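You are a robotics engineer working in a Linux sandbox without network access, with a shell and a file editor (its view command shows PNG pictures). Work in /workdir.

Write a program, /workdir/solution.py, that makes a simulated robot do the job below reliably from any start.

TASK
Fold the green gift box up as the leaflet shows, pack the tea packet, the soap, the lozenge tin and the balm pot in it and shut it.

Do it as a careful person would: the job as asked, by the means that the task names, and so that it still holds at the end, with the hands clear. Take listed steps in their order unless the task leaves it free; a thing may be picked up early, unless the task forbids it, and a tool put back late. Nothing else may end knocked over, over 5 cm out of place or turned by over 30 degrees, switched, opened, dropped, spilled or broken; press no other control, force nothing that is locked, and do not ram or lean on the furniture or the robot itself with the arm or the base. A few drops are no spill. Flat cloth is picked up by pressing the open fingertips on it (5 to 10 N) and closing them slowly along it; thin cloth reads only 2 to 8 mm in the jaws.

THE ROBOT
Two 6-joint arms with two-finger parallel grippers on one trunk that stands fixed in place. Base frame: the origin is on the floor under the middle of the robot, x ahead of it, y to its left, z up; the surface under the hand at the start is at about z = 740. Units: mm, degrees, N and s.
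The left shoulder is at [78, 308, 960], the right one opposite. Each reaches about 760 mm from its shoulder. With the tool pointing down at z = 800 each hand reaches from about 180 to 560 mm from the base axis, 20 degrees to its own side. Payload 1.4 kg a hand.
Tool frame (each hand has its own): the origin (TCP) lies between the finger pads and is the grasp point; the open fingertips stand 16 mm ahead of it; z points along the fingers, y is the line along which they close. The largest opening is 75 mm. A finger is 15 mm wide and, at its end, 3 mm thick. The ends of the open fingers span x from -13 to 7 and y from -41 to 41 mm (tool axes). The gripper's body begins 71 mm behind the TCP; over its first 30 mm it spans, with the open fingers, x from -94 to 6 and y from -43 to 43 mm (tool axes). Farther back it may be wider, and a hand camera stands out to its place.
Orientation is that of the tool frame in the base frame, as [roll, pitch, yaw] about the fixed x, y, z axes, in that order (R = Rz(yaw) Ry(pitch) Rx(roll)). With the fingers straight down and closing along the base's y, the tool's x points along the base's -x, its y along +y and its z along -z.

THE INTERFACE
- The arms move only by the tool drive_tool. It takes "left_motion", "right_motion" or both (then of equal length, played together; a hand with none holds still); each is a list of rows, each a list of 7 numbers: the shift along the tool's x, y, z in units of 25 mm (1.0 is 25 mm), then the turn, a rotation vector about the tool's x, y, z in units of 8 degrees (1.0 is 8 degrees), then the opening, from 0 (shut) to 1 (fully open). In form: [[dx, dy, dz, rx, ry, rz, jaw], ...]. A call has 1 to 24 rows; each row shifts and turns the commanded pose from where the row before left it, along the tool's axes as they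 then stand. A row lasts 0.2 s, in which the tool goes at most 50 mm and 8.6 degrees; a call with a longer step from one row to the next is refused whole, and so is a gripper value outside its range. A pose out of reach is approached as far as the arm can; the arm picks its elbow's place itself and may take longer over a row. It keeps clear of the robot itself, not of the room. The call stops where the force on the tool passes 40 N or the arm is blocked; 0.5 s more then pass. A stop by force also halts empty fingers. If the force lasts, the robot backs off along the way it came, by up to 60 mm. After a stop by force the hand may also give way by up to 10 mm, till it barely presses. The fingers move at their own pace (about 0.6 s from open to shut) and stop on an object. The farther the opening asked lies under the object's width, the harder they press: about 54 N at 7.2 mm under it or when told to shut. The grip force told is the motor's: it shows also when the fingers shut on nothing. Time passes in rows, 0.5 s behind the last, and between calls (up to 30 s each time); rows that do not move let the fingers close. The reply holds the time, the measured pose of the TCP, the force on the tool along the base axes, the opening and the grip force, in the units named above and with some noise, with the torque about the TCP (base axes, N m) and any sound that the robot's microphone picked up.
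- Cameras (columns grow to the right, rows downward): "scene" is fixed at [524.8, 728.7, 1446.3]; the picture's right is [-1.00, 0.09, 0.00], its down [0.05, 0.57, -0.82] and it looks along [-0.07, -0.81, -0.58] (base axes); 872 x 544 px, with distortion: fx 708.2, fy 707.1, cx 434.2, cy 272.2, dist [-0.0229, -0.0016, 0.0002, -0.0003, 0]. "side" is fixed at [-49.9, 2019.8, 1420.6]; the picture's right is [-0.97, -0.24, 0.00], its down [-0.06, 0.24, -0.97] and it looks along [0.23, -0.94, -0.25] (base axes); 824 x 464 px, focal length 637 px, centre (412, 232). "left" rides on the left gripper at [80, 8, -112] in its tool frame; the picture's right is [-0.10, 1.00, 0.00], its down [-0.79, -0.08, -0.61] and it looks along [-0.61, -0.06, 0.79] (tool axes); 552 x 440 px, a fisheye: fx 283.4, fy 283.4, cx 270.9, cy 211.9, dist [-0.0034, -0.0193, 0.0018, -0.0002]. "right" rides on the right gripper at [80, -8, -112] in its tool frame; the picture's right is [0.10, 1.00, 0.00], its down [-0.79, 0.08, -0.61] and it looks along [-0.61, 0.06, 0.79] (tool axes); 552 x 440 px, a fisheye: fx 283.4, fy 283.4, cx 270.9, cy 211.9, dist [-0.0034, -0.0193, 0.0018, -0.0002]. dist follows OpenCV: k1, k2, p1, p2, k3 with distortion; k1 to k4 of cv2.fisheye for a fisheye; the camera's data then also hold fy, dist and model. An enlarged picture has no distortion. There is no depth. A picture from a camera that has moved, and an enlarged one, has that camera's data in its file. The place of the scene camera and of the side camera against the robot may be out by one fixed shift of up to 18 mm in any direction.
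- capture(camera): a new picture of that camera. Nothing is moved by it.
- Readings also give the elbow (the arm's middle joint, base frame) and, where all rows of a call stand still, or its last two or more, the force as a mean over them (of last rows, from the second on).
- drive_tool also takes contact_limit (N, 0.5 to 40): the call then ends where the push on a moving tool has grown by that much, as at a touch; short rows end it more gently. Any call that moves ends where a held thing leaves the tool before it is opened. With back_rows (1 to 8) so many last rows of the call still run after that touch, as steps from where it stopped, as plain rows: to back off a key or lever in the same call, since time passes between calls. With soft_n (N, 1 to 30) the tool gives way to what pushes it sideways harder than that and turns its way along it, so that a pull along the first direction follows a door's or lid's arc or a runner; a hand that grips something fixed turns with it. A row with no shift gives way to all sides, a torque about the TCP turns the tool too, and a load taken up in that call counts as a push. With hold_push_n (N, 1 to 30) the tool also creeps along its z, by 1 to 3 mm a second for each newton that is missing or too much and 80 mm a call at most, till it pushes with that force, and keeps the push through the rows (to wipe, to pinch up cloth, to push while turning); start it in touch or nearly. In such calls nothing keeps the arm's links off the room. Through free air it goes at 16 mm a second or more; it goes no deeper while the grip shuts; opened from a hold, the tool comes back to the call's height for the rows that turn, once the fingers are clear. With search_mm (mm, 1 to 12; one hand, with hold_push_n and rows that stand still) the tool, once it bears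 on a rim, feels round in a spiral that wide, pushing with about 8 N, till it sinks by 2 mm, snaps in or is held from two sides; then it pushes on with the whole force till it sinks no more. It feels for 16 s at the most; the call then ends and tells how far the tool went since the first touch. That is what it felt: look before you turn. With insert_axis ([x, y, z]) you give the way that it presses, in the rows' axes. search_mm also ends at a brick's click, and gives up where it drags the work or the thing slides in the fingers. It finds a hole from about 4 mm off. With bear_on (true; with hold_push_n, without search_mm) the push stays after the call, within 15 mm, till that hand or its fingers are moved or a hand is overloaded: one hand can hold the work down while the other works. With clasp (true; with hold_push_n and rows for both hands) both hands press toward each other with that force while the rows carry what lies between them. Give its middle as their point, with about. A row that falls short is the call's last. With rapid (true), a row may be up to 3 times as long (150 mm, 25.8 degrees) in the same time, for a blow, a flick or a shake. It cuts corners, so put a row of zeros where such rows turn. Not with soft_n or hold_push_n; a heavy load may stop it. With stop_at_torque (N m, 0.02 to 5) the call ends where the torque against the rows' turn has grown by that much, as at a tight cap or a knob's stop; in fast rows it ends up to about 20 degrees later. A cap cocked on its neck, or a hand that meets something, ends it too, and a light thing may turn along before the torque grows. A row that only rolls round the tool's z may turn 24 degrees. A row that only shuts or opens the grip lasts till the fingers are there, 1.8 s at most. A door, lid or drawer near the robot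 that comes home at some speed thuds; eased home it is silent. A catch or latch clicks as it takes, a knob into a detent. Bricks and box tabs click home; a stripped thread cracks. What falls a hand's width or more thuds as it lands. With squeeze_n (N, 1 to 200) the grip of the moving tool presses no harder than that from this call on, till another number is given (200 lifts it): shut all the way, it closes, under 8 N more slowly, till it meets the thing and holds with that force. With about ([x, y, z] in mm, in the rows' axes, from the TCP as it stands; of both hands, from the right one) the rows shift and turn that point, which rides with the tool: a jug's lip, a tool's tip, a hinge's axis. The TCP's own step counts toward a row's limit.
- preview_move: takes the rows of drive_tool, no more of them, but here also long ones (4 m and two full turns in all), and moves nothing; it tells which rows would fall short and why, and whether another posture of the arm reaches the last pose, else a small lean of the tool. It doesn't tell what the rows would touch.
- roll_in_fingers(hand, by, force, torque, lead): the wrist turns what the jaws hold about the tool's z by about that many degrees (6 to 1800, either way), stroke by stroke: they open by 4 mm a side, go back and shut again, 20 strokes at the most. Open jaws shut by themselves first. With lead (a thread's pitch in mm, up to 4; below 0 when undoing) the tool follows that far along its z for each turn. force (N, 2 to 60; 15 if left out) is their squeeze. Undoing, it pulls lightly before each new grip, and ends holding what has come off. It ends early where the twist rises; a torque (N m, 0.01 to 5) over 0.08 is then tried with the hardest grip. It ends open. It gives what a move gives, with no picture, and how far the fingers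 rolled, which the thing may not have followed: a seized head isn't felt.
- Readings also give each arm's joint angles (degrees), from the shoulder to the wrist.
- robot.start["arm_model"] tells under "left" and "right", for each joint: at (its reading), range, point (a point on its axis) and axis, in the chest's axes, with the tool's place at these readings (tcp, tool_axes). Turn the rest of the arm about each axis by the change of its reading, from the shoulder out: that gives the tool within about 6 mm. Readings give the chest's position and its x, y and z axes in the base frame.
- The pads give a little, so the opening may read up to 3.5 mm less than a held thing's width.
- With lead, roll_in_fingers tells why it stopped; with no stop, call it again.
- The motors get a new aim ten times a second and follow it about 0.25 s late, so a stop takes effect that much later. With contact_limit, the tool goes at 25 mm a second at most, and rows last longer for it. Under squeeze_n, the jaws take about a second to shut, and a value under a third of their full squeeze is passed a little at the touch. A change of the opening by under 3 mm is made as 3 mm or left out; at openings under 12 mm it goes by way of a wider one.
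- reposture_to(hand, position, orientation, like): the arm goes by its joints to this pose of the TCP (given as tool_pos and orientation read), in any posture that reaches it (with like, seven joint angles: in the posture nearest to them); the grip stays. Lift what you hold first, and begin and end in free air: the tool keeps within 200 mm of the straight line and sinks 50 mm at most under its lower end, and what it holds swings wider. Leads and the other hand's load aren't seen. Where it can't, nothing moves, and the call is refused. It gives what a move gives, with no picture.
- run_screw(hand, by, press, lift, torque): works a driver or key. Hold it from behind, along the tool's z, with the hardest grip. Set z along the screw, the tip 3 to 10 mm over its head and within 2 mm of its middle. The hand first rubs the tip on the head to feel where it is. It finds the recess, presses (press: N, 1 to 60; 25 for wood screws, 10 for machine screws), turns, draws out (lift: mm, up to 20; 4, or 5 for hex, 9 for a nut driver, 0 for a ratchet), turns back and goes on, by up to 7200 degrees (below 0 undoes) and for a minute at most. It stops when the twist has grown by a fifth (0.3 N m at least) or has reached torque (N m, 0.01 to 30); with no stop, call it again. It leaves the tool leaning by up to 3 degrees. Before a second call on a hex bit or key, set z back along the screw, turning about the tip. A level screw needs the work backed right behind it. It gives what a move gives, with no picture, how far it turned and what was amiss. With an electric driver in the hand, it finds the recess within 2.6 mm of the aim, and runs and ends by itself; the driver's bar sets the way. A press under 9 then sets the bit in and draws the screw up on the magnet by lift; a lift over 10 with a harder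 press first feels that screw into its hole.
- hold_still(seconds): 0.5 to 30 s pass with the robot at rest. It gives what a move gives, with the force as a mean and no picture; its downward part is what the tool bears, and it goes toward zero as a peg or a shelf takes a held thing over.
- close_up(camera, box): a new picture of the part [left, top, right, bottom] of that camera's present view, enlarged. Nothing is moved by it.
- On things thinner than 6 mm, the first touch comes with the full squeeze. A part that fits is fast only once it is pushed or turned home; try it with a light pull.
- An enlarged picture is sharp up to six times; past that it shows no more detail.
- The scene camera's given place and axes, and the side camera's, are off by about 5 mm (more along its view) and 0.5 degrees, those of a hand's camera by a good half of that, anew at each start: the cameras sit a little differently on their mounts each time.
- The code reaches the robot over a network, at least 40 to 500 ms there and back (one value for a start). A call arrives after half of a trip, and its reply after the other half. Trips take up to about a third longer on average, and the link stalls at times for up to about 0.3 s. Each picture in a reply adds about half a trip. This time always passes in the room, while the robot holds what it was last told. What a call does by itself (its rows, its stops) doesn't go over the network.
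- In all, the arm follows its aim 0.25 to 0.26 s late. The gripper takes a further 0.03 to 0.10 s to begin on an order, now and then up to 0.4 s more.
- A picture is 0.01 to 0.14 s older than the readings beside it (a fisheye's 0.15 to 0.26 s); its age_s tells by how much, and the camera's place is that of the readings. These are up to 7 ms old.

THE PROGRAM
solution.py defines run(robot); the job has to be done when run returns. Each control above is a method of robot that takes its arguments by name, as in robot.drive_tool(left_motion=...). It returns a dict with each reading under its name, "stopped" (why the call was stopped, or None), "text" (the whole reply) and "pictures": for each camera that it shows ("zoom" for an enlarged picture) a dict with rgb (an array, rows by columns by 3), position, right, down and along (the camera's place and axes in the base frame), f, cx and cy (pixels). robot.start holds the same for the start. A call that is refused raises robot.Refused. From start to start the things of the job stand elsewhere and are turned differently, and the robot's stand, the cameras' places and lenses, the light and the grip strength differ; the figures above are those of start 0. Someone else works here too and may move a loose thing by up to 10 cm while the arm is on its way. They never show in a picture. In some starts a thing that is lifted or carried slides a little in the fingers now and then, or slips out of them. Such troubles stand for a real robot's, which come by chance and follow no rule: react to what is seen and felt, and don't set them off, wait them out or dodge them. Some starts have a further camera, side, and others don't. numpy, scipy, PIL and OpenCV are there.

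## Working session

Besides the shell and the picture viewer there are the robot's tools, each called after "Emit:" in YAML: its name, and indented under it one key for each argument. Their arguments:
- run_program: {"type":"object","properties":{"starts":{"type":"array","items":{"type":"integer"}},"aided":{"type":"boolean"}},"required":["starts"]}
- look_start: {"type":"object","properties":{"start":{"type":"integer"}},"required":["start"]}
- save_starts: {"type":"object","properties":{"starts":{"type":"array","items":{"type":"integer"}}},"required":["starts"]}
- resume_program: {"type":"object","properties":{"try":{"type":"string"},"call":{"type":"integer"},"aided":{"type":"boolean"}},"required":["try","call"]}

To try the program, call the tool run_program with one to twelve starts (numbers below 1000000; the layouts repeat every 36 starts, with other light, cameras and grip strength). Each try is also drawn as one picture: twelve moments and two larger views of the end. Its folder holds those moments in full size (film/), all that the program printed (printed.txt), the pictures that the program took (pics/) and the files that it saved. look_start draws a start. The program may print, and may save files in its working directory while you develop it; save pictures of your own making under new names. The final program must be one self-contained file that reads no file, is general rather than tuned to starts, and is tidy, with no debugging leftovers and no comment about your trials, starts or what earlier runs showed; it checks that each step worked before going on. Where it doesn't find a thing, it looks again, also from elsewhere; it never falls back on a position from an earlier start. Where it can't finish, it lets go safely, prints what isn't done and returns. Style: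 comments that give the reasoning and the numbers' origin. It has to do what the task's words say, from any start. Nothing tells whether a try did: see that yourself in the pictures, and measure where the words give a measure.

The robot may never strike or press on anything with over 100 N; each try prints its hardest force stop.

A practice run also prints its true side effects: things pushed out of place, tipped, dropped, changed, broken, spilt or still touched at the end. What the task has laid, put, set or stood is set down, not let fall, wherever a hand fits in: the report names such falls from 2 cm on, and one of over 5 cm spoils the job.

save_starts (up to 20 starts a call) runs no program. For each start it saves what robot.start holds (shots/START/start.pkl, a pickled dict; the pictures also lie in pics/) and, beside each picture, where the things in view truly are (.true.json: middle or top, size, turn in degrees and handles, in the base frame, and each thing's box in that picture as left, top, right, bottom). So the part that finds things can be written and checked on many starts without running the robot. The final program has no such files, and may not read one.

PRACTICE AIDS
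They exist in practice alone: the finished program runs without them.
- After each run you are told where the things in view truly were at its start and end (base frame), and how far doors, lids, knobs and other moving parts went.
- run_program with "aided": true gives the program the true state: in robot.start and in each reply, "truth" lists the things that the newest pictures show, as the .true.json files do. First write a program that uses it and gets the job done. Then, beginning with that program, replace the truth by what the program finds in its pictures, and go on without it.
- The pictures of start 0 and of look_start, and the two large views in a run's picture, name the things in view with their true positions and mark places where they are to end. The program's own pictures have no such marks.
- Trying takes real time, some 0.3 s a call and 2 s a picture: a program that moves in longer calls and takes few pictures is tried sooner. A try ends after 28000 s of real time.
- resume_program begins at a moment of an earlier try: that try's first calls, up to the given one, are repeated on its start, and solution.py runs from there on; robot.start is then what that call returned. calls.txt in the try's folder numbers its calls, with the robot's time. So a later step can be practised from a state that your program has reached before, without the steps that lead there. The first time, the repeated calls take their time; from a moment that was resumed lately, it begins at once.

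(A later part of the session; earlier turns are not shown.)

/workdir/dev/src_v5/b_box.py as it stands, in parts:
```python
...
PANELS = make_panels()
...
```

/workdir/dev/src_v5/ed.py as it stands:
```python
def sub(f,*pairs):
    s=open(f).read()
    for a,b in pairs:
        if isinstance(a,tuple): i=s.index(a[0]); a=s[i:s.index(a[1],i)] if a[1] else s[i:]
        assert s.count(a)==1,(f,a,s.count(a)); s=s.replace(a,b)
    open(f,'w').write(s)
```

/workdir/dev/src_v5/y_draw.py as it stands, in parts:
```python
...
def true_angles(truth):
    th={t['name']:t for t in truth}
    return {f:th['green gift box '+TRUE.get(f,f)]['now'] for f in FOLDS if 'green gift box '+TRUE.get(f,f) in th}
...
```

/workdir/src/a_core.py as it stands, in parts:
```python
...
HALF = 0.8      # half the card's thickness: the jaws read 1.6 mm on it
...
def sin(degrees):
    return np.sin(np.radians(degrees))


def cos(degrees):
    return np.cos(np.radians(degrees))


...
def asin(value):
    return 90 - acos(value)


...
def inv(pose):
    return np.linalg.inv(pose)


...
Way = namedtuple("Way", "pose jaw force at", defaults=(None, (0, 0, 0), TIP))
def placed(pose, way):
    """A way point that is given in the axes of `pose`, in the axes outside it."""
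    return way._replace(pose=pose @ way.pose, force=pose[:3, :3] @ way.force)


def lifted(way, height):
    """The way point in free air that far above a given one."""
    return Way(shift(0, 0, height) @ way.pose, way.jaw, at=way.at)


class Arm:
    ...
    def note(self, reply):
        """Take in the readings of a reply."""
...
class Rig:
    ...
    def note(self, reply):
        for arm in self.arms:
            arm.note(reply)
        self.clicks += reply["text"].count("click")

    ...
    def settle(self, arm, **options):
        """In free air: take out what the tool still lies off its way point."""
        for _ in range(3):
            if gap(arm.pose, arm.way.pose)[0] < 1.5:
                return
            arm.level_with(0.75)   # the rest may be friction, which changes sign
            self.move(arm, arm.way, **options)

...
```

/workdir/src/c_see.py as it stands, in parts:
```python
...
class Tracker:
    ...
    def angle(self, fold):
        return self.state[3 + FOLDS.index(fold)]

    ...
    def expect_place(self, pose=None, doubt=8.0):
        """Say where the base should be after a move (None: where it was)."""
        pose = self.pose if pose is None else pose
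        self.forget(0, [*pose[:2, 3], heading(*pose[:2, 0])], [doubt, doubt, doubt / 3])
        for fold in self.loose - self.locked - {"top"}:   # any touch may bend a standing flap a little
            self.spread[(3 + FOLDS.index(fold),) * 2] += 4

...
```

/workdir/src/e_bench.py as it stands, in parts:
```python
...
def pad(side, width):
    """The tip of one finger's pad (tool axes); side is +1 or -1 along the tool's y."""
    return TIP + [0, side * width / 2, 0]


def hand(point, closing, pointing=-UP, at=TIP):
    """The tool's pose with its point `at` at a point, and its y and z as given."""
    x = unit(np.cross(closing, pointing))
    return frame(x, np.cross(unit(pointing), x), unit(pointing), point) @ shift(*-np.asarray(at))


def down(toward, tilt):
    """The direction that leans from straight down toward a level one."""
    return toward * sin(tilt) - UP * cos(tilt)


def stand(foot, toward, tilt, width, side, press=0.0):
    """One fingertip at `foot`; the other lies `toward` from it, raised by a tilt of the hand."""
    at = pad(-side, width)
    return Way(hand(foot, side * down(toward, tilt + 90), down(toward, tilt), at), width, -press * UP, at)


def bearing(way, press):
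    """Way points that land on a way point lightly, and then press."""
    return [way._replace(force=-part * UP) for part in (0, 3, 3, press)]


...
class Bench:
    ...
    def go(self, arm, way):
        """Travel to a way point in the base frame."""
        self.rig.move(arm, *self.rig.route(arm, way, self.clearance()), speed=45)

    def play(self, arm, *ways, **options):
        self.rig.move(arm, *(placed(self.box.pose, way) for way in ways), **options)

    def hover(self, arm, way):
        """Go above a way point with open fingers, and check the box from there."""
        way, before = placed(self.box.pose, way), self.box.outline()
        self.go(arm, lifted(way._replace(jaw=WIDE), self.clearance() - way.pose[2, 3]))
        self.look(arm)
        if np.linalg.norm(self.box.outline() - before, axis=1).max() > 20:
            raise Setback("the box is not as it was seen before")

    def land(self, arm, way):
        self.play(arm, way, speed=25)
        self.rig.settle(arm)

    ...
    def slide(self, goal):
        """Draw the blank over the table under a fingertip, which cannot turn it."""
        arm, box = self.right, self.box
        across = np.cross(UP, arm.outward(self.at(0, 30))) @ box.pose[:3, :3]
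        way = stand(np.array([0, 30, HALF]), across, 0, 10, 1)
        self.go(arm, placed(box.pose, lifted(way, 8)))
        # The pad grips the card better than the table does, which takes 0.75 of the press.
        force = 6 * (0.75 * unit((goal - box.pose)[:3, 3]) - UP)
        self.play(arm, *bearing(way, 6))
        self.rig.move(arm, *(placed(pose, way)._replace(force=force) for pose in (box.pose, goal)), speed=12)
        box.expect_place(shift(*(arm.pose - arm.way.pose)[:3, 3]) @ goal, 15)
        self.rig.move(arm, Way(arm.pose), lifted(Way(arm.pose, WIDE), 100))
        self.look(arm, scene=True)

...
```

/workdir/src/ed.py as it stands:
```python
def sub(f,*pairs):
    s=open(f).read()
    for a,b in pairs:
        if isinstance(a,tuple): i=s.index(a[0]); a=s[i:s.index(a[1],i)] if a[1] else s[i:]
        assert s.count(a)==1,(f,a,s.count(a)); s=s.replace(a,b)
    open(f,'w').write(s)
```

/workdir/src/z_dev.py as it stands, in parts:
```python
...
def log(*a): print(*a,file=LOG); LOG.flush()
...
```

Emit:
run_program:
  starts: [37,41,46,47,48,49]
  aided: true

```text
start 37: the program ran to its end; ended at 1049 s after 513 calls; force stops 2, the hardest at 40 N; side effects: none; picture: runs/065_start37/film.png
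truly, at the start (base frame, mm): green gift box middle [489.0, -212.0, 741.0], turned -163.0 degrees; tea packet middle [388.0, 76.0, 758.0], turned -92.0 degrees; green gift box inside top [490.0, -213.0, 742.0], turned -163.0 degrees; soap middle [395.0, 172.0, 758.0], turned -92.0 degrees; lozenge tin middle [478.0, 166.0, 757.0], turned -92.0 degrees; balm pot middle [472.0, 70.0, 757.0], turned -94.0 degrees; green gift box right front ear middle [354.0, -148.0, 741.0], turned to -0.0 degrees (shut 90.0, open 0.0); green gift box right side middle [384.0, -245.0, 741.0], turned to 0.0 degrees (shut 90.0, open 0.0); green gift box wall top middle [451.0, -91.0, 741.0], turned to -0.0 degrees (shut 90.0, open 0.0); green gift box front wall middle [460.0, -116.0, 741.0], turned to -0.0 degrees (shut 90.0, open 0.0); green gift box inner wall middle [443.0, -65.0, 741.0], turned to -0.0 degrees (shut 90.0, open 0.0); green gift box right back ear middle [414.0, -340.0, 741.0], turned to 0.0 degrees (shut 90.0, open 0.0); green gift box back wall middle [519.0, -307.0, 741.0], turned to -0.0 degrees (shut 90.0, open 0.0); green gift box left front ear middle [564.0, -82.0, 741.0], turned to -0.0 degrees (shut 90.0, open 0.0); green gift box left side middle [595.0, -179.0, 741.0], turned to 0.0 degrees (shut 90.0, open 0.0); goods board middle [433.0, 121.0, 744.0], turned -94.0 degrees
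truly, at the end (base frame, mm): green gift box middle [410.0, -226.0, 741.0], turned 179.0 degrees; tea packet middle [388.0, 76.0, 758.0], turned -92.0 degrees; green gift box inside top [410.0, -227.0, 743.0], turned 179.0 degrees; soap middle [395.0, 172.0, 758.0], turned -92.0 degrees; lozenge tin middle [478.0, 166.0, 757.0], turned -92.0 degrees; balm pot middle [472.0, 70.0, 757.0], turned -94.0 degrees; green gift box wall top middle [411.0, -153.0, 791.0], turned to 71.7 degrees (shut 90.0, open 0.0); green gift box inner wall middle [411.0, -157.0, 768.0], turned to 106.2 degrees (shut 90.0, open 0.0); green gift box front wall middle [411.0, -150.0, 766.0], turned to 89.6 degrees (shut 90.0, open 0.0); green gift box left front ear middle [469.0, -154.0, 766.0], turned to 89.6 degrees (shut 90.0, open 0.0); green gift box right front ear middle [353.0, -152.0, 766.0], turned to 89.6 degrees (shut 90.0, open 0.0); green gift box left side middle [497.0, -228.0, 766.0], turned to 88.5 degrees (shut 90.0, open 0.0); green gift box right side middle [323.0, -224.0, 766.0], turned to 88.5 degrees (shut 90.0, open 0.0); green gift box left back ear middle [469.0, -298.0, 766.0], turned to 93.3 degrees (shut 90.0, open 0.0); green gift box right back ear middle [348.0, -296.0, 766.0], turned to 93.6 degrees (shut 90.0, open 0.0); green gift box back wall middle [408.0, -326.0, 741.0], turned to 0.0 degrees (shut 90.0, open 0.0)
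truly, parts that move: green gift box right front ear turns from 90 (shut) to 0 (open) degrees: -0 at the start, -10.5 to 161.1 on the way, 89.6 at the end; green gift box right side turns from 90 (shut) to 0 (open) degrees: 0 at the start, 0 to 140.9 on the way, 88.5 at the end; green gift box wall top turns from 90 (shut) to 0 (open) degrees: -0 at the start, -0 to 101.8 on the way, 71.7 at the end; green gift box front wall turns from 90 (shut) to 0 (open) degrees: -0 at the start, -0.1 to 101.7 on the way, 89.6 at the end; green gift box inner wall turns from 90 (shut) to 0 (open) degrees: -0 at the start, -0.1 to 109 on the way, 106.2 at the end; green gift box right back ear turns from 90 (shut) to 0 (open) degrees: 0 at the start, -10.5 to 159.3 on the way, 93.6 at the end; green gift box back wall turns from 90 (shut) to 0 (open) degrees: -0 at the start, -0.8 to 0.7 on the way, 0 at the end; green gift box left front ear turns from 90 (shut) to 0 (open) degrees: -0 at the start, -4.4 to 161 on the way, 89.6 at the end

start 41: the program ran to its end; ended at 1042 s after 679 calls; force stops 0; side effects: none; picture: runs/065_start41/film.png
truly, at the start (base frame, mm): green gift box middle [458.0, -284.0, 741.0], turned 144.0 degrees; tea packet middle [437.0, -7.0, 758.0], turned -94.0 degrees; green gift box inside top [457.0, -285.0, 742.0], turned 144.0 degrees; soap middle [448.0, 88.0, 758.0], turned -94.0 degrees; lozenge tin middle [532.0, 79.0, 757.0], turned -94.0 degrees; balm pot middle [521.0, -16.0, 757.0], turned -96.0 degrees; green gift box right side middle [369.0, -219.0, 741.0], turned to 0.0 degrees (shut 90.0, open 0.0); green gift box right back ear middle [310.0, -299.0, 741.0], turned to 0.0 degrees (shut 90.0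, open 0.0); goods board middle [484.0, 36.0, 744.0], turned -96.0 degrees; green gift box right front ear middle [429.0, -137.0, 741.0], turned to -0.0 degrees (shut 90.0, open 0.0); green gift box back wall middle [399.0, -365.0, 741.0], turned to -0.0 degrees (shut 90.0, open 0.0); green gift box front wall middle [517.0, -203.0, 741.0], turned to -0.0 degrees (shut 90.0, open 0.0); green gift box right lid wing middle [259.0, -385.0, 741.0], turned to 0.0 degrees (shut 90.0, open 0.0); green gift box wall top middle [533.0, -181.0, 741.0], turned to -0.0 degrees (shut 90.0, open 0.0); green gift box inner wall middle [549.0, -160.0, 741.0], turned to -0.0 degrees (shut 90.0, open 0.0); green gift box lid middle [343.0, -442.0, 741.0], turned to 0.0 degrees (shut 90.0, open 0.0)
truly, at the end (base frame, mm): green gift box middle [376.0, -171.0, 741.0], turned -179.0 degrees; tea packet middle [337.0, -202.0, 752.0], turned -179.0 degrees; green gift box inside top [376.0, -172.0, 742.0], turned -179.0 degrees; soap middle [417.0, -141.0, 752.0], turned 178.0 degrees; lozenge tin middle [332.0, -145.0, 751.0], turned -179.0 degrees; balm pot middle [409.0, -203.0, 752.0], turned -138.0 degrees; green gift box right back ear middle [318.0, -245.0, 765.0], turned to 89.5 degrees (shut 90.0, open 0.0); green gift box lid middle [376.0, -177.0, 787.0], turned to 94.9 degrees (shut 90.0, open 0.0); green gift box right lid wing middle [297.0, -177.0, 768.0], turned to 100.3 degrees (shut 90.0, open 0.0); green gift box back wall middle [378.0, -248.0, 766.0], turned to 87.7 degrees (shut 90.0, open 0.0); green gift box right side middle [290.0, -173.0, 766.0], turned to 89.6 degrees (shut 90.0, open 0.0); green gift box left back ear middle [438.0, -242.0, 765.0], turned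 to 89.7 degrees (shut 90.0, open 0.0); green gift box wall top middle [375.0, -98.0, 790.0], turned to 84.5 degrees (shut 90.0, open 0.0); green gift box right front ear middle [317.0, -99.0, 766.0], turned to 89.6 degrees (shut 90.0, open 0.0); green gift box inner wall middle [375.0, -101.0, 766.0], turned to 94.6 degrees (shut 90.0, open 0.0); green gift box lid flap middle [375.0, -105.0, 763.0], turned to 84.9 degrees (shut 90.0, open 0.0)
truly, parts that move: green gift box right side turns from 90 (shut) to 0 (open) degrees: 0 at the start, 0 to 142.8 on the way, 89.6 at the end; green gift box right back ear turns from 90 (shut) to 0 (open) degrees: 0 at the start, -14.3 to 160.2 on the way, 89.5 at the end; green gift box right front ear turns from 90 (shut) to 0 (open) degrees: -0 at the start, -14.3 to 160.6 on the way, 89.6 at the end; green gift box back wall turns from 90 (shut) to 0 (open) degrees: -0 at the start, -0.8 to 90.5 on the way, 87.7 at the end; green gift box front wall turns from 90 (shut) to 0 (open) degrees: -0 at the start, -0.1 to 90.7 on the way, 89.4 at the end; green gift box right lid wing turns from 90 (shut) to 0 (open) degrees: 0 at the start, 0 to 172 on the way, 100.3 at the end; green gift box wall top turns from 90 (shut) to 0 (open) degrees: -0 at the start, -0 to 102.3 on the way, 84.5 at the end; green gift box inner wall turns from 90 (shut) to 0 (open) degrees: -0 at the start, -0 to 107.6 on the way, 94.6 at the end

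start 46: the program ran to its end; ended at 736 s after 456 calls; force stops 0; side effects: none; picture: runs/065_start46/film.png
truly, at the start (base frame, mm): green gift box middle [443.0, -295.0, 741.0], turned 154.0 degrees; tea packet middle [384.0, 31.0, 758.0], turned -104.0 degrees; green gift box inside top [442.0, -296.0, 742.0], turned 154.0 degrees; soap middle [411.0, 123.0, 758.0], turned -104.0 degrees; lozenge tin middle [491.0, 100.0, 757.0], turned -104.0 degrees; balm pot middle [465.0, 8.0, 757.0], turned -106.0 degrees; goods board middle [438.0, 66.0, 744.0], turned -106.0 degrees; green gift box right side middle [344.0, -246.0, 741.0], turned to 0.0 degrees (shut 90.0, open 0.0); green gift box right front ear middle [388.0, -155.0, 741.0], turned to -0.0 degrees (shut 90.0, open 0.0); green gift box right back ear middle [300.0, -336.0, 741.0], turned to 0.0 degrees (shut 90.0, open 0.0); green gift box front wall middle [487.0, -205.0, 741.0], turned to -0.0 degrees (shut 90.0, open 0.0); green gift box wall top middle [499.0, -181.0, 741.0], turned to -0.0 degrees (shut 90.0, open 0.0); green gift box back wall middle [399.0, -385.0, 741.0], turned to -0.0 degrees (shut 90.0, open 0.0); green gift box inner wall middle [510.0, -157.0, 741.0], turned to -0.0 degrees (shut 90.0, open 0.0); green gift box right lid wing middle [265.0, -429.0, 741.0], turned to 0.0 degrees (shut 90.0, open 0.0); yellow t-shirt middle [683.0, 136.0, 774.0], its own corners (two of the hem, then the upper outer ends) [[622.0, 138.0, 742.0], [679.0, 139.0, 741.0], [709.0, 40.0, 741.0], [645.0, 210.0, 741.0]], the middle of its top edge [765.0, 115.0, 742.0], 19% lying open
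truly, at the end (base frame, mm): green gift box middle [394.0, -226.0, 741.0], turned 176.0 degrees; tea packet middle [384.0, 31.0, 758.0], turned -104.0 degrees; green gift box inside top [394.0, -227.0, 743.0], turned 176.0 degrees; soap middle [411.0, 123.0, 758.0], turned -104.0 degrees; lozenge tin middle [491.0, 100.0, 757.0], turned -104.0 degrees; balm pot middle [465.0, 8.0, 757.0], turned -106.0 degrees; green gift box right lid wing middle [280.0, -418.0, 741.0], turned to 0.1 degrees (shut 90.0, open 0.0); green gift box lid middle [381.0, -421.0, 741.0], turned to -0.0 degrees (shut 90.0, open 0.0); green gift box right back ear middle [328.0, -293.0, 767.0], turned to 94.1 degrees (shut 90.0, open 0.0); green gift box lid flap middle [376.0, -512.0, 741.0], turned to 0.1 degrees (shut 90.0, open 0.0); green gift box back wall middle [387.0, -326.0, 741.0], turned to 0.0 degrees (shut 90.0, open 0.0); green gift box left back ear middle [450.0, -301.0, 767.0], turned to 92.6 degrees (shut 90.0, open 0.0); green gift box left lid wing middle [482.0, -431.0, 741.0], turned to 0.1 degrees (shut 90.0, open 0.0); green gift box right side middle [306.0, -220.0, 766.0], turned to 87.0 degrees (shut 90.0, open 0.0); green gift box left side middle [481.0, -231.0, 766.0], turned to 86.5 degrees (shut 90.0, open 0.0); green gift box right front ear middle [340.0, -148.0, 767.0], turned to 87.5 degrees (shut 90.0, open 0.0)
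truly, parts that move: green gift box right side turns from 90 (shut) to 0 (open) degrees: 0 at the start, 0 to 147.3 on the way, 87 at the end; green gift box right front ear turns from 90 (shut) to 0 (open) degrees: -0 at the start, -20.3 to 160.6 on the way, 87.5 at the end; green gift box right back ear turns from 90 (shut) to 0 (open) degrees: 0 at the start, -20.7 to 160.9 on the way, 94.1 at the end; green gift box front wall turns from 90 (shut) to 0 (open) degrees: -0 at the start, -0.1 to 99.7 on the way, 53.8 at the end; green gift box wall top turns from 90 (shut) to 0 (open) degrees: -0 at the start, -0 to 103.6 on the way, 54.9 at the end; green gift box back wall turns from 90 (shut) to 0 (open) degrees: -0 at the start, -0.2 to 0.2 on the way, 0 at the end; green gift box inner wall turns from 90 (shut) to 0 (open) degrees: -0 at the start, -0 to 109.5 on the way, 59.8 at the end; green gift box right lid wing turns from 90 (shut) to 0 (open) degrees: 0 at the start, 0 to 0.1 on the way, 0.1 at the end

start 47: the program ran to its end; ended at 1382 s after 817 calls; force stops 2, the hardest at 43 N; side effects: gift board was pushed out of place; picture: runs/065_start47/film.png
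truly, at the start (base frame, mm): green gift box middle [470.0, -257.0, 741.0], turned 141.0 degrees; tea packet middle [402.0, 0.0, 758.0], turned -92.0 degrees; green gift box inside top [469.0, -258.0, 742.0], turned 141.0 degrees; soap middle [409.0, 95.0, 758.0], turned -92.0 degrees; lozenge tin middle [492.0, 89.0, 757.0], turned -92.0 degrees; balm pot middle [485.0, -7.0, 757.0], turned -94.0 degrees; green gift box right back ear middle [322.0, -264.0, 741.0], turned to 0.0 degrees (shut 90.0, open 0.0); green gift box right side middle [385.0, -187.0, 741.0], turned to 0.0 degrees (shut 90.0, open 0.0); green gift box right lid wing middle [267.0, -347.0, 741.0], turned to 0.0 degrees (shut 90.0, open 0.0); green gift box back wall middle [407.0, -334.0, 741.0], turned to -0.0 degrees (shut 90.0, open 0.0); green gift box lid middle [347.0, -408.0, 741.0], turned to 0.0 degrees (shut 90.0, open 0.0); green gift box right front ear middle [449.0, -108.0, 741.0], turned to -0.0 degrees (shut 90.0, open 0.0); green gift box front wall middle [534.0, -179.0, 741.0], turned to -0.0 degrees (shut 90.0, open 0.0); green gift box lid flap middle [289.0, -479.0, 741.0], turned to 0.0 degrees (shut 90.0, open 0.0); green gift box left back ear middle [493.0, -404.0, 741.0], turned to 0.0 degrees (shut 90.0, open 0.0); green gift box wall top middle [551.0, -158.0, 741.0], turned to -0.0 degrees (shut 90.0, open 0.0)
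truly, at the end (base frame, mm): green gift box middle [354.0, -72.0, 741.0], turned 180.0 degrees; tea packet middle [304.0, -73.0, 752.0], turned 174.0 degrees; green gift box inside top [354.0, -73.0, 742.0], turned 180.0 degrees; soap middle [396.0, -45.0, 752.0], turned 178.0 degrees; lozenge tin middle [322.0, -33.0, 751.0], turned -6.0 degrees; balm pot middle [387.0, -88.0, 752.0], turned -138.0 degrees; green gift box lid flap middle [354.0, -148.0, 904.0], turned to 71.1 degrees (shut 90.0, open 0.0); green gift box right lid wing middle [275.0, -161.0, 831.0], turned to 101.3 degrees (shut 90.0, open 0.0); green gift box lid middle [354.0, -180.0, 830.0], turned to 76.8 degrees (shut 90.0, open 0.0); green gift box left lid wing middle [432.0, -162.0, 831.0], turned to 100.6 degrees (shut 90.0, open 0.0); green gift box right back ear middle [294.0, -141.0, 765.0], turned to 98.1 degrees (shut 90.0, open 0.0); green gift box back wall middle [354.0, -170.0, 751.0], turned to 22.8 degrees (shut 90.0, open 0.0); green gift box left back ear middle [414.0, -141.0, 766.0], turned to 99.3 degrees (shut 90.0, open 0.0); green gift box right side middle [268.0, -71.0, 766.0], turned to 89.8 degrees (shut 90.0, open 0.0); green gift box left side middle [441.0, -72.0, 766.0], turned to 89.2 degrees (shut 90.0, open 0.0); green gift box wall top middle [354.0, 1.0, 790.0], turned to 87.1 degrees (shut 90.0, open 0.0)
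truly, parts that move: green gift box right back ear turns from 90 (shut) to 0 (open) degrees: 0 at the start, -17.9 to 161.5 on the way, 98.1 at the end; green gift box right side turns from 90 (shut) to 0 (open) degrees: 0 at the start, 0 to 143.9 on the way, 89.8 at the end; green gift box right lid wing turns from 90 (shut) to 0 (open) degrees: 0 at the start, 0 to 172 on the way, 101.3 at the end; green gift box back wall turns from 90 (shut) to 0 (open) degrees: -0 at the start, -0.4 to 90.6 on the way, 22.8 at the end; green gift box lid turns from 90 (shut) to 0 (open) degrees: 0 at the start, -1.1 to 125.8 on the way, 76.8 at the end; green gift box right front ear turns from 90 (shut) to 0 (open) degrees: -0 at the start, -18 to 160.5 on the way, 89.6 at the end; green gift box front wall turns from 90 (shut) to 0 (open) degrees: -0 at the start, -0.1 to 91.6 on the way, 89.4 at the end; green gift box lid flap turns from 90 (shut) to 0 (open) degrees: 0 at the start, 0 to 129.6 on the way, 71.1 at the end

start 48: the program ran to its end; ended at 849 s after 521 calls; force stops 0; side effects: none; picture: runs/065_start48/film.png
truly, at the start (base frame, mm): green gift box middle [487.0, -262.0, 741.0], turned 145.0 degrees; tea packet middle [429.0, 28.0, 758.0], turned -84.0 degrees; green gift box inside top [486.0, -263.0, 742.0], turned 145.0 degrees; soap middle [422.0, 124.0, 758.0], turned -84.0 degrees; lozenge tin middle [506.0, 130.0, 757.0], turned -84.0 degrees; balm pot middle [513.0, 34.0, 757.0], turned -86.0 degrees; green gift box right side middle [396.0, -199.0, 741.0], turned to 0.0 degrees (shut 90.0, open 0.0); green gift box right back ear middle [340.0, -281.0, 741.0], turned to 0.0 degrees (shut 90.0, open 0.0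); green gift box right front ear middle [454.0, -115.0, 741.0], turned to -0.0 degrees (shut 90.0, open 0.0); green gift box right lid wing middle [291.0, -368.0, 741.0], turned to 0.0 degrees (shut 90.0, open 0.0); green gift box back wall middle [430.0, -344.0, 741.0], turned to -0.0 degrees (shut 90.0, open 0.0); green gift box lid middle [376.0, -422.0, 741.0], turned to 0.0 degrees (shut 90.0, open 0.0); green gift box front wall middle [544.0, -179.0, 741.0], turned to -0.0 degrees (shut 90.0, open 0.0); green gift box wall top middle [559.0, -157.0, 741.0], turned to -0.0 degrees (shut 90.0, open 0.0); green gift box inner wall middle [574.0, -135.0, 741.0], turned to -0.0 degrees (shut 90.0, open 0.0); goods board middle [467.0, 79.0, 744.0], turned -86.0 degrees
truly, at the end (base frame, mm): green gift box middle [389.0, -231.0, 741.0], turned 177.0 degrees; tea packet middle [429.0, 28.0, 758.0], turned -84.0 degrees; green gift box inside top [389.0, -233.0, 743.0], turned 177.0 degrees; soap middle [422.0, 124.0, 758.0], turned -84.0 degrees; lozenge tin middle [506.0, 130.0, 757.0], turned -84.0 degrees; balm pot middle [513.0, 34.0, 757.0], turned -86.0 degrees; green gift box right lid wing middle [278.0, -425.0, 741.0], turned to 0.2 degrees (shut 90.0, open 0.0); green gift box lid middle [379.0, -427.0, 741.0], turned to -0.0 degrees (shut 90.0, open 0.0); green gift box right back ear middle [324.0, -299.0, 767.0], turned to 93.3 degrees (shut 90.0, open 0.0); green gift box lid flap middle [375.0, -518.0, 741.0], turned to 0.0 degrees (shut 90.0, open 0.0); green gift box back wall middle [384.0, -331.0, 741.0], turned to 0.0 degrees (shut 90.0, open 0.0); green gift box left back ear middle [447.0, -305.0, 767.0], turned to 94.5 degrees (shut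 90.0, open 0.0); green gift box left lid wing middle [480.0, -434.0, 741.0], turned to 0.4 degrees (shut 90.0, open 0.0); green gift box right side middle [301.0, -227.0, 766.0], turned to 86.0 degrees (shut 90.0, open 0.0); green gift box left side middle [477.0, -235.0, 766.0], turned to 85.2 degrees (shut 90.0, open 0.0); green gift box right front ear middle [333.0, -154.0, 767.0], turned to 87.0 degrees (shut 90.0, open 0.0)
truly, parts that move: green gift box right side turns from 90 (shut) to 0 (open) degrees: 0 at the start, 0 to 140.6 on the way, 86 at the end; green gift box right back ear turns from 90 (shut) to 0 (open) degrees: 0 at the start, -9.8 to 160.1 on the way, 93.3 at the end; green gift box right front ear turns from 90 (shut) to 0 (open) degrees: -0 at the start, -9.8 to 158.1 on the way, 87 at the end; green gift box right lid wing turns from 90 (shut) to 0 (open) degrees: 0 at the start, 0 to 0.2 on the way, 0.2 at the end; green gift box back wall turns from 90 (shut) to 0 (open) degrees: -0 at the start, -0.4 to 0.4 on the way, 0 at the end; green gift box lid turns from 90 (shut) to 0 (open) degrees: 0 at the start, -0.1 to 0.1 on the way, -0 at the end; green gift box front wall turns from 90 (shut) to 0 (open) degrees: -0 at the start, -0.1 to 95.9 on the way, 52.2 at the end; green gift box wall top turns from 90 (shut) to 0 (open) degrees: -0 at the start, -0 to 108 on the way, 56.8 at the end

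start 49: the program ran to its end; ended at 832 s after 459 calls; force stops 0; side effects: none; picture: runs/065_start49/film.png
truly, at the start (base frame, mm): green gift box middle [381.0, -260.0, 741.0], turned -171.0 degrees; tea packet middle [403.0, -10.0, 758.0], turned -91.0 degrees; green gift box inside top [381.0, -261.0, 742.0], turned -171.0 degrees; soap middle [409.0, 86.0, 758.0], turned -91.0 degrees; lozenge tin middle [493.0, 81.0, 757.0], turned -91.0 degrees; balm pot middle [487.0, -15.0, 757.0], turned -93.0 degrees; green gift box front wall middle [365.0, -161.0, 741.0], turned to -0.0 degrees (shut 90.0, open 0.0); green gift box right front ear middle [256.0, -177.0, 741.0], turned to -0.0 degrees (shut 90.0, open 0.0); green gift box wall top middle [361.0, -134.0, 741.0], turned to -0.0 degrees (shut 90.0, open 0.0); green gift box right side middle [272.0, -277.0, 741.0], turned to -0.0 degrees (shut 90.0, open 0.0); green gift box inner wall middle [356.0, -108.0, 741.0], turned to -0.0 degrees (shut 90.0, open 0.0); goods board middle [448.0, 36.0, 744.0], turned -93.0 degrees; green gift box back wall middle [397.0, -358.0, 741.0], turned to -0.0 degrees (shut 90.0, open 0.0); green gift box left front ear middle [474.0, -141.0, 741.0], turned to -0.0 degrees (shut 90.0, open 0.0); green gift box left side middle [490.0, -242.0, 741.0], turned to 0.0 degrees (shut 90.0, open 0.0); green gift box right back ear middle [288.0, -375.0, 741.0], turned to 0.0 degrees (shut 90.0, open 0.0)
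truly, at the end (base frame, mm): green gift box middle [367.0, -238.0, 741.0], turned 174.0 degrees; tea packet middle [403.0, -10.0, 758.0], turned -91.0 degrees; green gift box inside top [367.0, -239.0, 743.0], turned 174.0 degrees; soap middle [409.0, 86.0, 758.0], turned -91.0 degrees; lozenge tin middle [493.0, 81.0, 757.0], turned -91.0 degrees; balm pot middle [487.0, -15.0, 757.0], turned -93.0 degrees; green gift box right lid wing middle [247.0, -425.0, 741.0], turned to 0.1 degrees (shut 90.0, open 0.0); green gift box lid middle [348.0, -432.0, 741.0], turned to 0.0 degrees (shut 90.0, open 0.0); green gift box right back ear middle [299.0, -302.0, 767.0], turned to 94.0 degrees (shut 90.0, open 0.0); green gift box lid flap middle [339.0, -523.0, 741.0], turned to 0.1 degrees (shut 90.0, open 0.0); green gift box back wall middle [357.0, -337.0, 741.0], turned to -0.0 degrees (shut 90.0, open 0.0); green gift box left back ear middle [421.0, -314.0, 767.0], turned to 94.4 degrees (shut 90.0, open 0.0); green gift box left lid wing middle [448.0, -445.0, 741.0], turned to 0.1 degrees (shut 90.0, open 0.0); green gift box right side middle [279.0, -229.0, 766.0], turned to 86.1 degrees (shut 90.0, open 0.0); green gift box left side middle [454.0, -246.0, 766.0], turned to 86.3 degrees (shut 90.0, open 0.0); green gift box inner wall middle [375.0, -158.0, 791.0], turned to 60.4 degrees (shut 90.0, open 0.0)
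truly, parts that move: green gift box front wall turns from 90 (shut) to 0 (open) degrees: -0 at the start, -0.2 to 91.5 on the way, 52.5 at the end; green gift box right front ear turns from 90 (shut) to 0 (open) degrees: -0 at the start, -11.8 to 160.7 on the way, 87.3 at the end; green gift box wall top turns from 90 (shut) to 0 (open) degrees: -0 at the start, -0.1 to 105.4 on the way, 53.7 at the end; green gift box right side turns from 90 (shut) to 0 (open) degrees: -0 at the start, -0 to 142.5 on the way, 86.1 at the end; green gift box inner wall turns from 90 (shut) to 0 (open) degrees: -0 at the start, -0 to 123.9 on the way, 60.4 at the end; green gift box back wall turns from 90 (shut) to 0 (open) degrees: -0 at the start, -0.3 to 4.1 on the way, -0 at the end; green gift box left front ear turns from 90 (shut) to 0 (open) degrees: -0 at the start, -17.8 to 162.9 on the way, 89.6 at the end; green gift box left side turns from 90 (shut) to 0 (open) degrees: 0 at the start, 0 to 146.3 on the way, 86.3 at the end
```

```bash
cd /workdir/src; ./lg
```

```text
== 065_start37; 22 room 1 251 -597 670 4; 22 rs p19; >475,-214,197; 34 rs p32; 57 NOTE stopped in row 7 (right hand): at 40 N J 17 68 56 84 87 -83; 50 pinch rs !! stopped in row 7 (right hand): the force on t; >499,-219,191; 64 rs f82; >450,-218,185; 79 ls p6 p20; 121 NOTE stopped in row 10 (right hand): at 40 N J 4 33 133 -32 89 88; 112 pinch ls !! stopped in row 10 (right hand): the force on; 127 ls p69 f80(rs:80); 151 fold_ear rfe rs:82 rfe:89; 164 fold_ear lfe lfe:91; 177 fold_ear rbe rbe:96; 188 fold_ear lbe lbe:93; 200 inn p= p14 p21 p42 p52; 251 crease_top top:55 inn:51 rbe:94 lbe:92; 292 fro p17(rs:76)(ls:75) p26; 327 look rs 407/471 400 -295 194 ERR inn:-11; 314 fro p56(rs:78)(ls:78); >381,-215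,179; 339 look l 101/114 368 -211 179 ERR inn:-12 PLACE [ 388.8 -215. 179.2]; 361 look ls 438/577 376 -213 179 ERR rfe:5 lfe:5; 327 roll_front inn:58 rs:86 ls:86 lbe:93; 366 look l 153/180 375 -215 179 ERR rfe:5 lfe:5 lbe:-5 PLACE [ 395. -216.2 179.2]; 388 look ls 445/562 381 -215 179 ERR rfe:5; 362 roll_front; 393 look l 156/179 381 -216 179 ERR rfe:6 PLACE [ 401. -218.4 179.1]; 416 look ls 485/593 386 -217 179 ERR top:-12 inn:22 rfe:-5; 424 look rs 422/554 388 -218 179 ERR inn:18 rfe:-7; 417 press_tabs fro:90 top:72 inn:106 rs:88 rfe:90 ls:88 lfe:90 TAB -68.2 0.98; 389 roll_front TAB -68.2 0.98; 428 look l 160/179 385 -219 179 ERR inn:20 rfe:-6 PLACE [ 404. -221.4 179.1]; 424 roll_front inn:59 rs:87 ls:86; 453 look l 176/204 387 -222 179 ERR rfe:-6 lfe:-6 PLACE [ 407. -223.8 179.2]; 449 roll_front rfe:87; 503 look ls 476/599 394 -222 179 ERR top:-12 inn:22 rfe:-6 lfe:-5; 513 look rs 412/553 394 -222 179 ERR inn:18 rfe:-8 lfe:-5; 504 press_tabs inn:106 rs:88 rfe:90 ls:88 TAB -68.1 0.97; 476 roll_front TAB -68.1 0.97; TROUBLE it did not come right in 6 tries; end 513 1047.3 real 1758

== 065_start41; 21 look balm pot 380 [0.2, 0.23, 0.19, 0.14, 0.14, 0.11, 0.08, 0.08, 0.08] FAILED; 24 room -7 270 -591 666 -10; 24 rs p23; >438,-285,144; 35 rs p46 p72 f83; 76 ls p17 p32 p66; 124 look rs 323/393 398 -264 150 ERR lfe:8; 113 ls f80; >405,-286,155; 124 fold_ear rfe rfe:89; >405,-287,167; 145 fold_ear lfe lfe:91; 170 fold_ear rbe rbe:96; 181 fold_ear lbe lbe:94; 194 inn p9 p23 p33 p47; 239 crease_top top:56 inn:50 lbe:92; 280 fro p18(rs:75)(ls:74) p42(rs:79)(ls:78); >375,-213,178; 346 NOTE heard: click, click; 339 press_tabs fro:89 top:84 inn:95 rs:89 ls:89 lfe:90 TAB -68.9 -0.29; 303 roll_front TAB -68.9 -0.29; 349 rw p24 p67 f101; 383 lw p11 p36 p76 f101; 433 tuc p24 p57; 457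 crease_back bac:31; 469 pack tea packet rbe:89; 491 pack soap; 516 look lozenge tin 30 [0.29, 0.45, 0.23] [26. -8.7] 0 ERR; 522 look lozenge tin 30 [] FAILED; 512 pack lozenge tin !! the lozenge tin is not where it was; 529 pack lozenge tin; 559 pack balm pot; 581 pack balm pot !! a finger has landed on something beside the b; 595 pack balm pot lbe:88; >377,-178,181; 664 look ls FAILED 0/0 371 -178 181 ERR lid:-5 tuc:5 rw:-10 lw:-6; 666 look ls FAILED 0/0 371 -178 181 ERR lid:-5 tuc:5 rw:-10 lw:-6; 673 look rs FAILED 0/0 371 -178 181 ERR lid:-5 tuc:5 rw:-10; 676 look rs FAILED 0/0 371 -178 181 ERR lid:-5 tuc:5 rw:-10; 679 look rs FAILED 0/0 371 -178 181 ERR lid:-5 tuc:5 rw:-10; 624 shut_lid !! the box is lost from sight; TROUBLE the box is lost from sight; end 679 1041.9 real 1766

== 065_start46; 22 room -5 265 -632 631 -8; 22 rs p24; >418,-296,154; 33 rs p42 p72 f86; 67 ls p16 p30 p67 f84; 109 fold_ear rfe rfe:88; >402,-307,170; 122 fold_ear lfe lfe:91; 146 fold_ear rbe rbe:96; 159 fold_ear lbe lbe:93; 172 inn p16 p28 p51; 207 crease_top top:59 inn:42 rbe:94 lbe:91; 245 fro p18(rs:84)(ls:82) p29 p54(rs:79)(ls:79); 286 look rs 333/397 351 -222 175 ERR fro:11 inn:-16; >362,-221,175; 275 roll_front inn:51 ls:85; 312 roll_front inn:58 ls:86; 364 look ls 461/525 373 -223 176 ERR top:-13 inn:22 rfe:-5; 375 look rs 348/449 372 -223 176 ERR inn:19 rfe:-7; 365 press_tabs fro:90 top:72 inn:106 rs:88 ls:89 lfe:90 TAB -68.2 0.98; 340 roll_front TAB -68.2 0.98; 375 roll_front inn:60 rs:87 ls:86; 407 look l 121/145 374 -224 176 ERR rfe:-5; 403 roll_front lbe:92; 433 look l 111/156 377 -224 176 ERR rfe:-5 lfe:-6; 429 roll_front rfe:88; TROUBLE it did not come right in 6 tries; end 456 736.4 real 1341

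== 065_start47; 22 room -7 274 -554 685 0; >450,-279,141; 22 rs p21 p37 p71 f83; >448,-288,154; 71 ls p10 p26 p60 f81; 129 fold_ear rfe rfe:89; >405,-301,168; 142 fold_ear lfe lfe:91; 164 fold_ear rbe rbe:97; 177 fold_ear lbe lbe:95; 189 inn p12 p22 p38 p47; 230 crease_top top:57; 271 fro p18(rs:75)(ls:74) p29; >445,-341,176; 293 fro p49(ls:81); >353,-234,176; 348 look ls 451/595 364 -229 175 ERR lfe:6; 315 roll_front inn:57 rs:86 ls:86; 353 look l 108/141 366 -229 176 ERR lfe:6 lbe:-5; 349 roll_front lbe:95; 378 NOTE stopped in row 8 (right hand): at 40 N J -7 35 117 31 59 -3; 377 roll_front !! stopped in row 8 (right hand): the force on t; 420 NOTE heard: click, click; 414 press_tabs fro:89 top:84 inn:95 rs:89 rfe:90 ls:89 lfe:90 TAB -68.9 -0.29; 385 roll_front TAB -68.9 -0.29; >407,-217,180; 423 rw p28 p72 f101; 471 lw p20 p67 f101; 506 tuc p26 p54; 528 crease_back bac:31 lbe:94; >418,-170,169; 540 pack tea packet rbe:85; 572 pack soap; 601 look lozenge tin 30 [0.48, 0.43, 0.37] [-0.7 5.1] 9 ERR; 594 pack lozenge tin; 613 pack balm pot lbe:88; 638 pack balm pot lbe:84; >375,-171,179; 699 look ls FAILED 0/0 375 -167 179 ERR rbe:-8 rw:-11 lbe:-10 PLACE [ 379. -110.8 174.8]; 659 shut_lid rbe:92 lbe:92; >380,-170,185; 716 look l FAILED 0/0 381 -166 185; 743 look ls FAILED 0/0 381 -166 185 ERR lid:49 tuc:19 lw:-10 PLACE [ 359.7 -152.9 182.8]; 745 look ls FAILED 0/0 381 -166 185 ERR lid:49 tuc:19 lw:-10 PLACE [ 359.7 -152.9 182.8]; 752 look rs FAILED 0/0 381 -166 185 ERR bac:41 lid:49 tuc:19 rw:-11 lw:-10 PLACE [ 359.5 -152.7 182.9]; 755 look rs 278/482 360 -149 183 ERR lid:44 tuc:19 rw:-11 lw:-10; 701 shut_lid !! the box had to be searched for; 762 look rs 303/455 360 -149 183 ERR rw:-27 lw:-10; 767 NOTE stopped in row 1 (right hand): at 43 N J -17 11 127 27 28 3; 762 shut_lid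 !! stopped in row 1 (right hand): the force on t; 802 look ls FAILED 0/0 362 -150 184 ERR lid:13 tuc:19 rw:-11 PLACE [354. -71.6 179.9]; 804 look ls FAILED 0/0 362 -150 184 ERR lid:13 tuc:19 rw:-11 PLACE [354. -71.6 179.9]; 811 look rs FAILED 0/0 362 -150 184 ERR bac:67 lid:13 tuc:19 rbe:-9 rw:-11 lbe:-11 lw:-11 PLACE [354. -71.6 179.9]; 814 look rs FAILED 0/0 362 -150 184 ERR bac:67 lid:13 tuc:19 rbe:-9 rw:-11 lbe:-11 lw:-11 PLACE [354. -71.6 179.9]; 817 look rs FAILED 0/0 362 -150 184 ERR bac:67 lid:13 tuc:19 rbe:-9 rw:-11 lbe:-11 lw:-11 PLACE [354. -71.6 179.9]; 773 shut_lid !! the box is lost from sight; TROUBLE the box is lost from sight; end 817 1381.6 real 2292

== 065_start48; 22 room -2 258 -601 675 -12; 22 rs p19 p32; >460,-269,146; 40 rs p62 f81; >466,-280,158; 69 ls p10 p24; 111 look rs 392/433 432 -275 158 ERR lfe:-6; 100 ls p30 p64 f81; 133 fold_ear rfe rfe:87; >414,-290,174; 144 fold_ear lfe lfe:92; 166 fold_ear rbe rbe:96; 177 fold_ear lbe lbe:95; 190 inn p10 p19 p25 p33 p= p47; 256 crease_top top:59 inn:45; 297 fro p18(rs:75)(ls:75) p28; >456,-351,188; 318 fro p52(ls:80); >367,-230,178; 338 roll_front rs:85 rfe:87 ls:85 lbe:95; 379 look l 115/126 368 -225 179 ERR lfe:5 lbe:-5; 400 look ls 401/439 369 -223 179 ERR top:13 inn:-11; 411 look rs 420/516 373 -224 178 ERR top:18; 401 press_tabs fro:90 top:72 inn:106 rs:88 rfe:90 ls:88 lfe:90 TAB -68.0 0.96; 375 roll_front TAB -68.0 0.96; 411 roll_front rs:86 rfe:87 ls:85; 439 roll_front; 465 roll_front; 493 roll_front; TROUBLE it did not come right in 6 tries; end 521 849.3 real 1551

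== 065_start49; 22 room -8 270 -577 616 -8; 22 rs p25 p67; >363,-327,190; 45 rs f82; 62 ls p21 p39 p74 f86; >404,-341,175; 108 fold_ear rfe rfe:89; 130 fold_ear lfe lfe:92; 154 look rs 483/527 401 -339 175 ERR rbe:-14; 143 fold_ear rbe rbe:96; 154 fold_ear rbe; 166 fold_ear lbe lbe:94; 179 inn p17 p31; >398,-356,176; 203 inn p53; 226 crease_top top:56 inn:46 lfe:92; 264 fro p21(rs:72)(ls:74) p37(rs:75)(ls:77); >347,-240,174; 325 look ls 454/543 353 -237 175 ERR rfe:6; 288 roll_front inn:59 ls:86; 326 roll_front inn:60 rs:86; 358 look l 105/126 356 -235 175 ERR rfe:5 lbe:-5; 379 look ls 455/581 361 -237 175 ERR top:33 inn:35; 354 roll_front lbe:94; 380 roll_front; 432 look ls 436/542 364 -235 175 ERR inn:-12; 408 roll_front inn:64 rs:83; 433 roll_front inn:60 rs:86; TROUBLE it did not come right in 6 tries; end 459 832.2 real 1429
```

```bash
cd /workdir/src; cat > e1.py <<'E'
def script(j):
    global TRUTH
    TRUTH=True
    self=j; left, right, box = self.left, self.right, self.box
    start = box.angle("front"); aside=30
    def way(front, radius, lean, width, force=(0, 0), off=2.0):
        at = pad(1, width)
        point = PANELS["front"].hinge + 10 * X - radius * down(Y, 90 - front) + off * down(Y, -front)
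        tilt = aside * max(0, 1 - lean / 30)
        pose = hand(point, -down(Y, lean + 90), down(Y, lean) * cos(tilt) - X * sin(tilt), at)
        return Way(pose, width, (0, *force), at)
    first,*rest=[way(start, 85, 52, 52, off=9), way(start, 37, 52, 52, off=9), way(start + 5, 37, 52, 45),
                    way(70, 37, 42, 45, (2, 0)), way(90, 37, 30, 45, (4, 0)), way(90, 37, 0, 42, (4, -2)),
                    way(90, 26, 0, 31, (2, -4)), way(90, 16, 0, 19, (1, -4))]
    pin = stand(np.array([18, 30, HALF]), -Y, 30, 14, 1, 16)
    self.go(right, placed(box.pose, lifted(pin, 8)))
    self.play(right, *bearing(pin, 16))
    box.expect_place(doubt=4)
    self.hover(left, first); self.land(left, first)
    def n(t,s=False): note(t+' w%.1f L%.0f'%(left.width,asin((inv(box.pose)@left.pose)[1,2])),s,left)
    for k,w in enumerate(rest):
        self.play(left, w, speed=12, squeeze_n=200)
        if k>3: n(f'r{k}')
    for sq in (8,16,30,200):
        for lean in (0,-8,-16):
            self.play(left,way(90,16,lean,19),speed=12)
            self.play(left,*[way(90,16,lean,8-lean*.45,off=1-lean*.55)._replace(jaw=0)]*3,speed=12,squeeze_n=sq); n(f'sq{sq} lean{lean}',sq==16)
            self.play(left,*[way(90,16,lean,8-lean*.45,(0,-22),off=1-lean*.55)._replace(jaw=0)]*2,speed=12); n('   push')
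            self.play(left,way(90,16,lean,8)._replace(jaw=0),*[way(90,16,lean,22)]*3,speed=12); n('   open')
            if true_angles(j.rig.robot.truth).get('inner',0)+true_angles(j.rig.robot.truth).get('top',0)>176: log(0,'HELD')
E
./mk e1.py 065.49 326
```

```text
resume 065_start49 326
```

Emit:
resume_program:
  try: "065_start49"
  call: 326
  aided: true

```text
start 49: the program ran to its end; ended at 619 s after 1 calls; force stops 1, the hardest at 40 N; side effects: gift box is still touched; picture: runs/066_start49/film.png
truly, at the start (base frame, mm): green gift box middle [381.0, -260.0, 741.0], turned -171.0 degrees; tea packet middle [403.0, -10.0, 758.0], turned -91.0 degrees; green gift box inside top [381.0, -261.0, 742.0], turned -171.0 degrees; soap middle [409.0, 86.0, 758.0], turned -91.0 degrees; lozenge tin middle [493.0, 81.0, 757.0], turned -91.0 degrees; balm pot middle [487.0, -15.0, 757.0], turned -93.0 degrees; green gift box front wall middle [365.0, -161.0, 741.0], turned to -0.0 degrees (shut 90.0, open 0.0); green gift box right front ear middle [256.0, -177.0, 741.0], turned to -0.0 degrees (shut 90.0, open 0.0); green gift box wall top middle [361.0, -134.0, 741.0], turned to -0.0 degrees (shut 90.0, open 0.0); green gift box right side middle [272.0, -277.0, 741.0], turned to -0.0 degrees (shut 90.0, open 0.0); green gift box inner wall middle [356.0, -108.0, 741.0], turned to -0.0 degrees (shut 90.0, open 0.0); goods board middle [448.0, 36.0, 744.0], turned -93.0 degrees; green gift box back wall middle [397.0, -358.0, 741.0], turned to -0.0 degrees (shut 90.0, open 0.0); green gift box left front ear middle [474.0, -141.0, 741.0], turned to -0.0 degrees (shut 90.0, open 0.0); green gift box left side middle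 [490.0, -242.0, 741.0], turned to 0.0 degrees (shut 90.0, open 0.0); green gift box right back ear middle [288.0, -375.0, 741.0], turned to 0.0 degrees (shut 90.0, open 0.0)
truly, at the end (base frame, mm): green gift box middle [351.0, -240.0, 741.0], turned 174.0 degrees; tea packet middle [403.0, -10.0, 758.0], turned -91.0 degrees; green gift box inside top [350.0, -242.0, 742.0], turned 174.0 degrees; soap middle [409.0, 86.0, 758.0], turned -91.0 degrees; lozenge tin middle [493.0, 81.0, 757.0], turned -91.0 degrees; balm pot middle [487.0, -15.0, 757.0], turned -93.0 degrees; green gift box right back ear middle [281.0, -304.0, 769.0], turned to 94.1 degrees (shut 90.0, open 0.0); green gift box right side middle [262.0, -231.0, 765.0], turned to 82.7 degrees (shut 90.0, open 0.0); green gift box back wall middle [341.0, -340.0, 741.0], turned to 0.0 degrees (shut 90.0, open 0.0); green gift box left back ear middle [404.0, -317.0, 767.0], turned to 92.5 degrees (shut 90.0, open 0.0); green gift box left side middle [438.0, -249.0, 766.0], turned to 86.1 degrees (shut 90.0, open 0.0); green gift box right front ear middle [298.0, -160.0, 769.0], turned to 86.7 degrees (shut 90.0, open 0.0); green gift box inner wall middle [359.0, -159.0, 792.0], turned to 58.8 degrees (shut 90.0, open 0.0); green gift box front wall middle [360.0, -150.0, 760.0], turned to 51.6 degrees (shut 90.0, open 0.0); green gift box left front ear middle [416.0, -172.0, 767.0], turned to 87.7 degrees (shut 90.0, open 0.0); green gift box wall top middle [361.0, -136.0, 782.0], turned to 51.7 degrees (shut 90.0, open 0.0)
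truly, parts that move: green gift box front wall turns from 90 (shut) to 0 (open) degrees: -0 at the start, -0.2 to 91.5 on the way, 51.6 at the end; green gift box right front ear turns from 90 (shut) to 0 (open) degrees: -0 at the start, -11.8 to 160.7 on the way, 86.7 at the end; green gift box wall top turns from 90 (shut) to 0 (open) degrees: -0 at the start, -0.1 to 105.4 on the way, 51.7 at the end; green gift box right side turns from 90 (shut) to 0 (open) degrees: -0 at the start, -0 to 142.5 on the way, 82.7 at the end; green gift box inner wall turns from 90 (shut) to 0 (open) degrees: -0 at the start, -0 to 123.9 on the way, 58.8 at the end; green gift box back wall turns from 90 (shut) to 0 (open) degrees: -0 at the start, -0.3 to 4.1 on the way, 0 at the end; green gift box left front ear turns from 90 (shut) to 0 (open) degrees: -0 at the start, -17.8 to 162.9 on the way, 87.7 at the end; green gift box left side turns from 90 (shut) to 0 (open) degrees: 0 at the start, 0 to 146.3 on the way, 86.1 at the end
```

```bash
cd /workdir/src; A=1 ./lg | cut -d'#' -f1 | sed -E 's/ (rs|ls|rfe|lfe|rbe|lbe):[0-9]+//g; s/ e[0-9]+ \|/|/'
```

```text
== 066_start49
327  NOTE stopped in row 8 (right hand):  at 40 N J -10 33 122 29 59 -8
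TROUBLE stopped in row 8 (right hand): the force on the tool passed its limit at 40 N (the readings are from after the stop); the commanded pose is now the measured one
end 327 618.7 real 3
```

```bash
cd /workdir/src && python3 - <<'E'
from ed import sub
sub('e_bench.py',("""        self.play(arm, way, speed=25)
        self.rig.settle(arm)""","""        \"\"\"Come down to a way point that is still in free air.\"\"\"
        self.rig.settle(arm)
        self.play(arm, way, speed=25)
        self.rig.settle(arm)"""),
("""        self.go(arm, placed(box.pose, lifted(way, 8)))
""","""        self.go(arm, placed(box.pose, lifted(way, 70)))
        self.land(arm, lifted(way, 8))
"""))
for f,i in(('f_fold.py','        '),('e1.py','    ')): sub(f,("self.go(right, placed(box.pose, lifted(pin, 8)))\n","self.go(right, placed(box.pose, lifted(pin, 70)))\n"+i+"self.land(right, lifted(pin, 8))\n"))
E
./mk e1.py 065.49 326
```

```text
resume 065_start49 326
```

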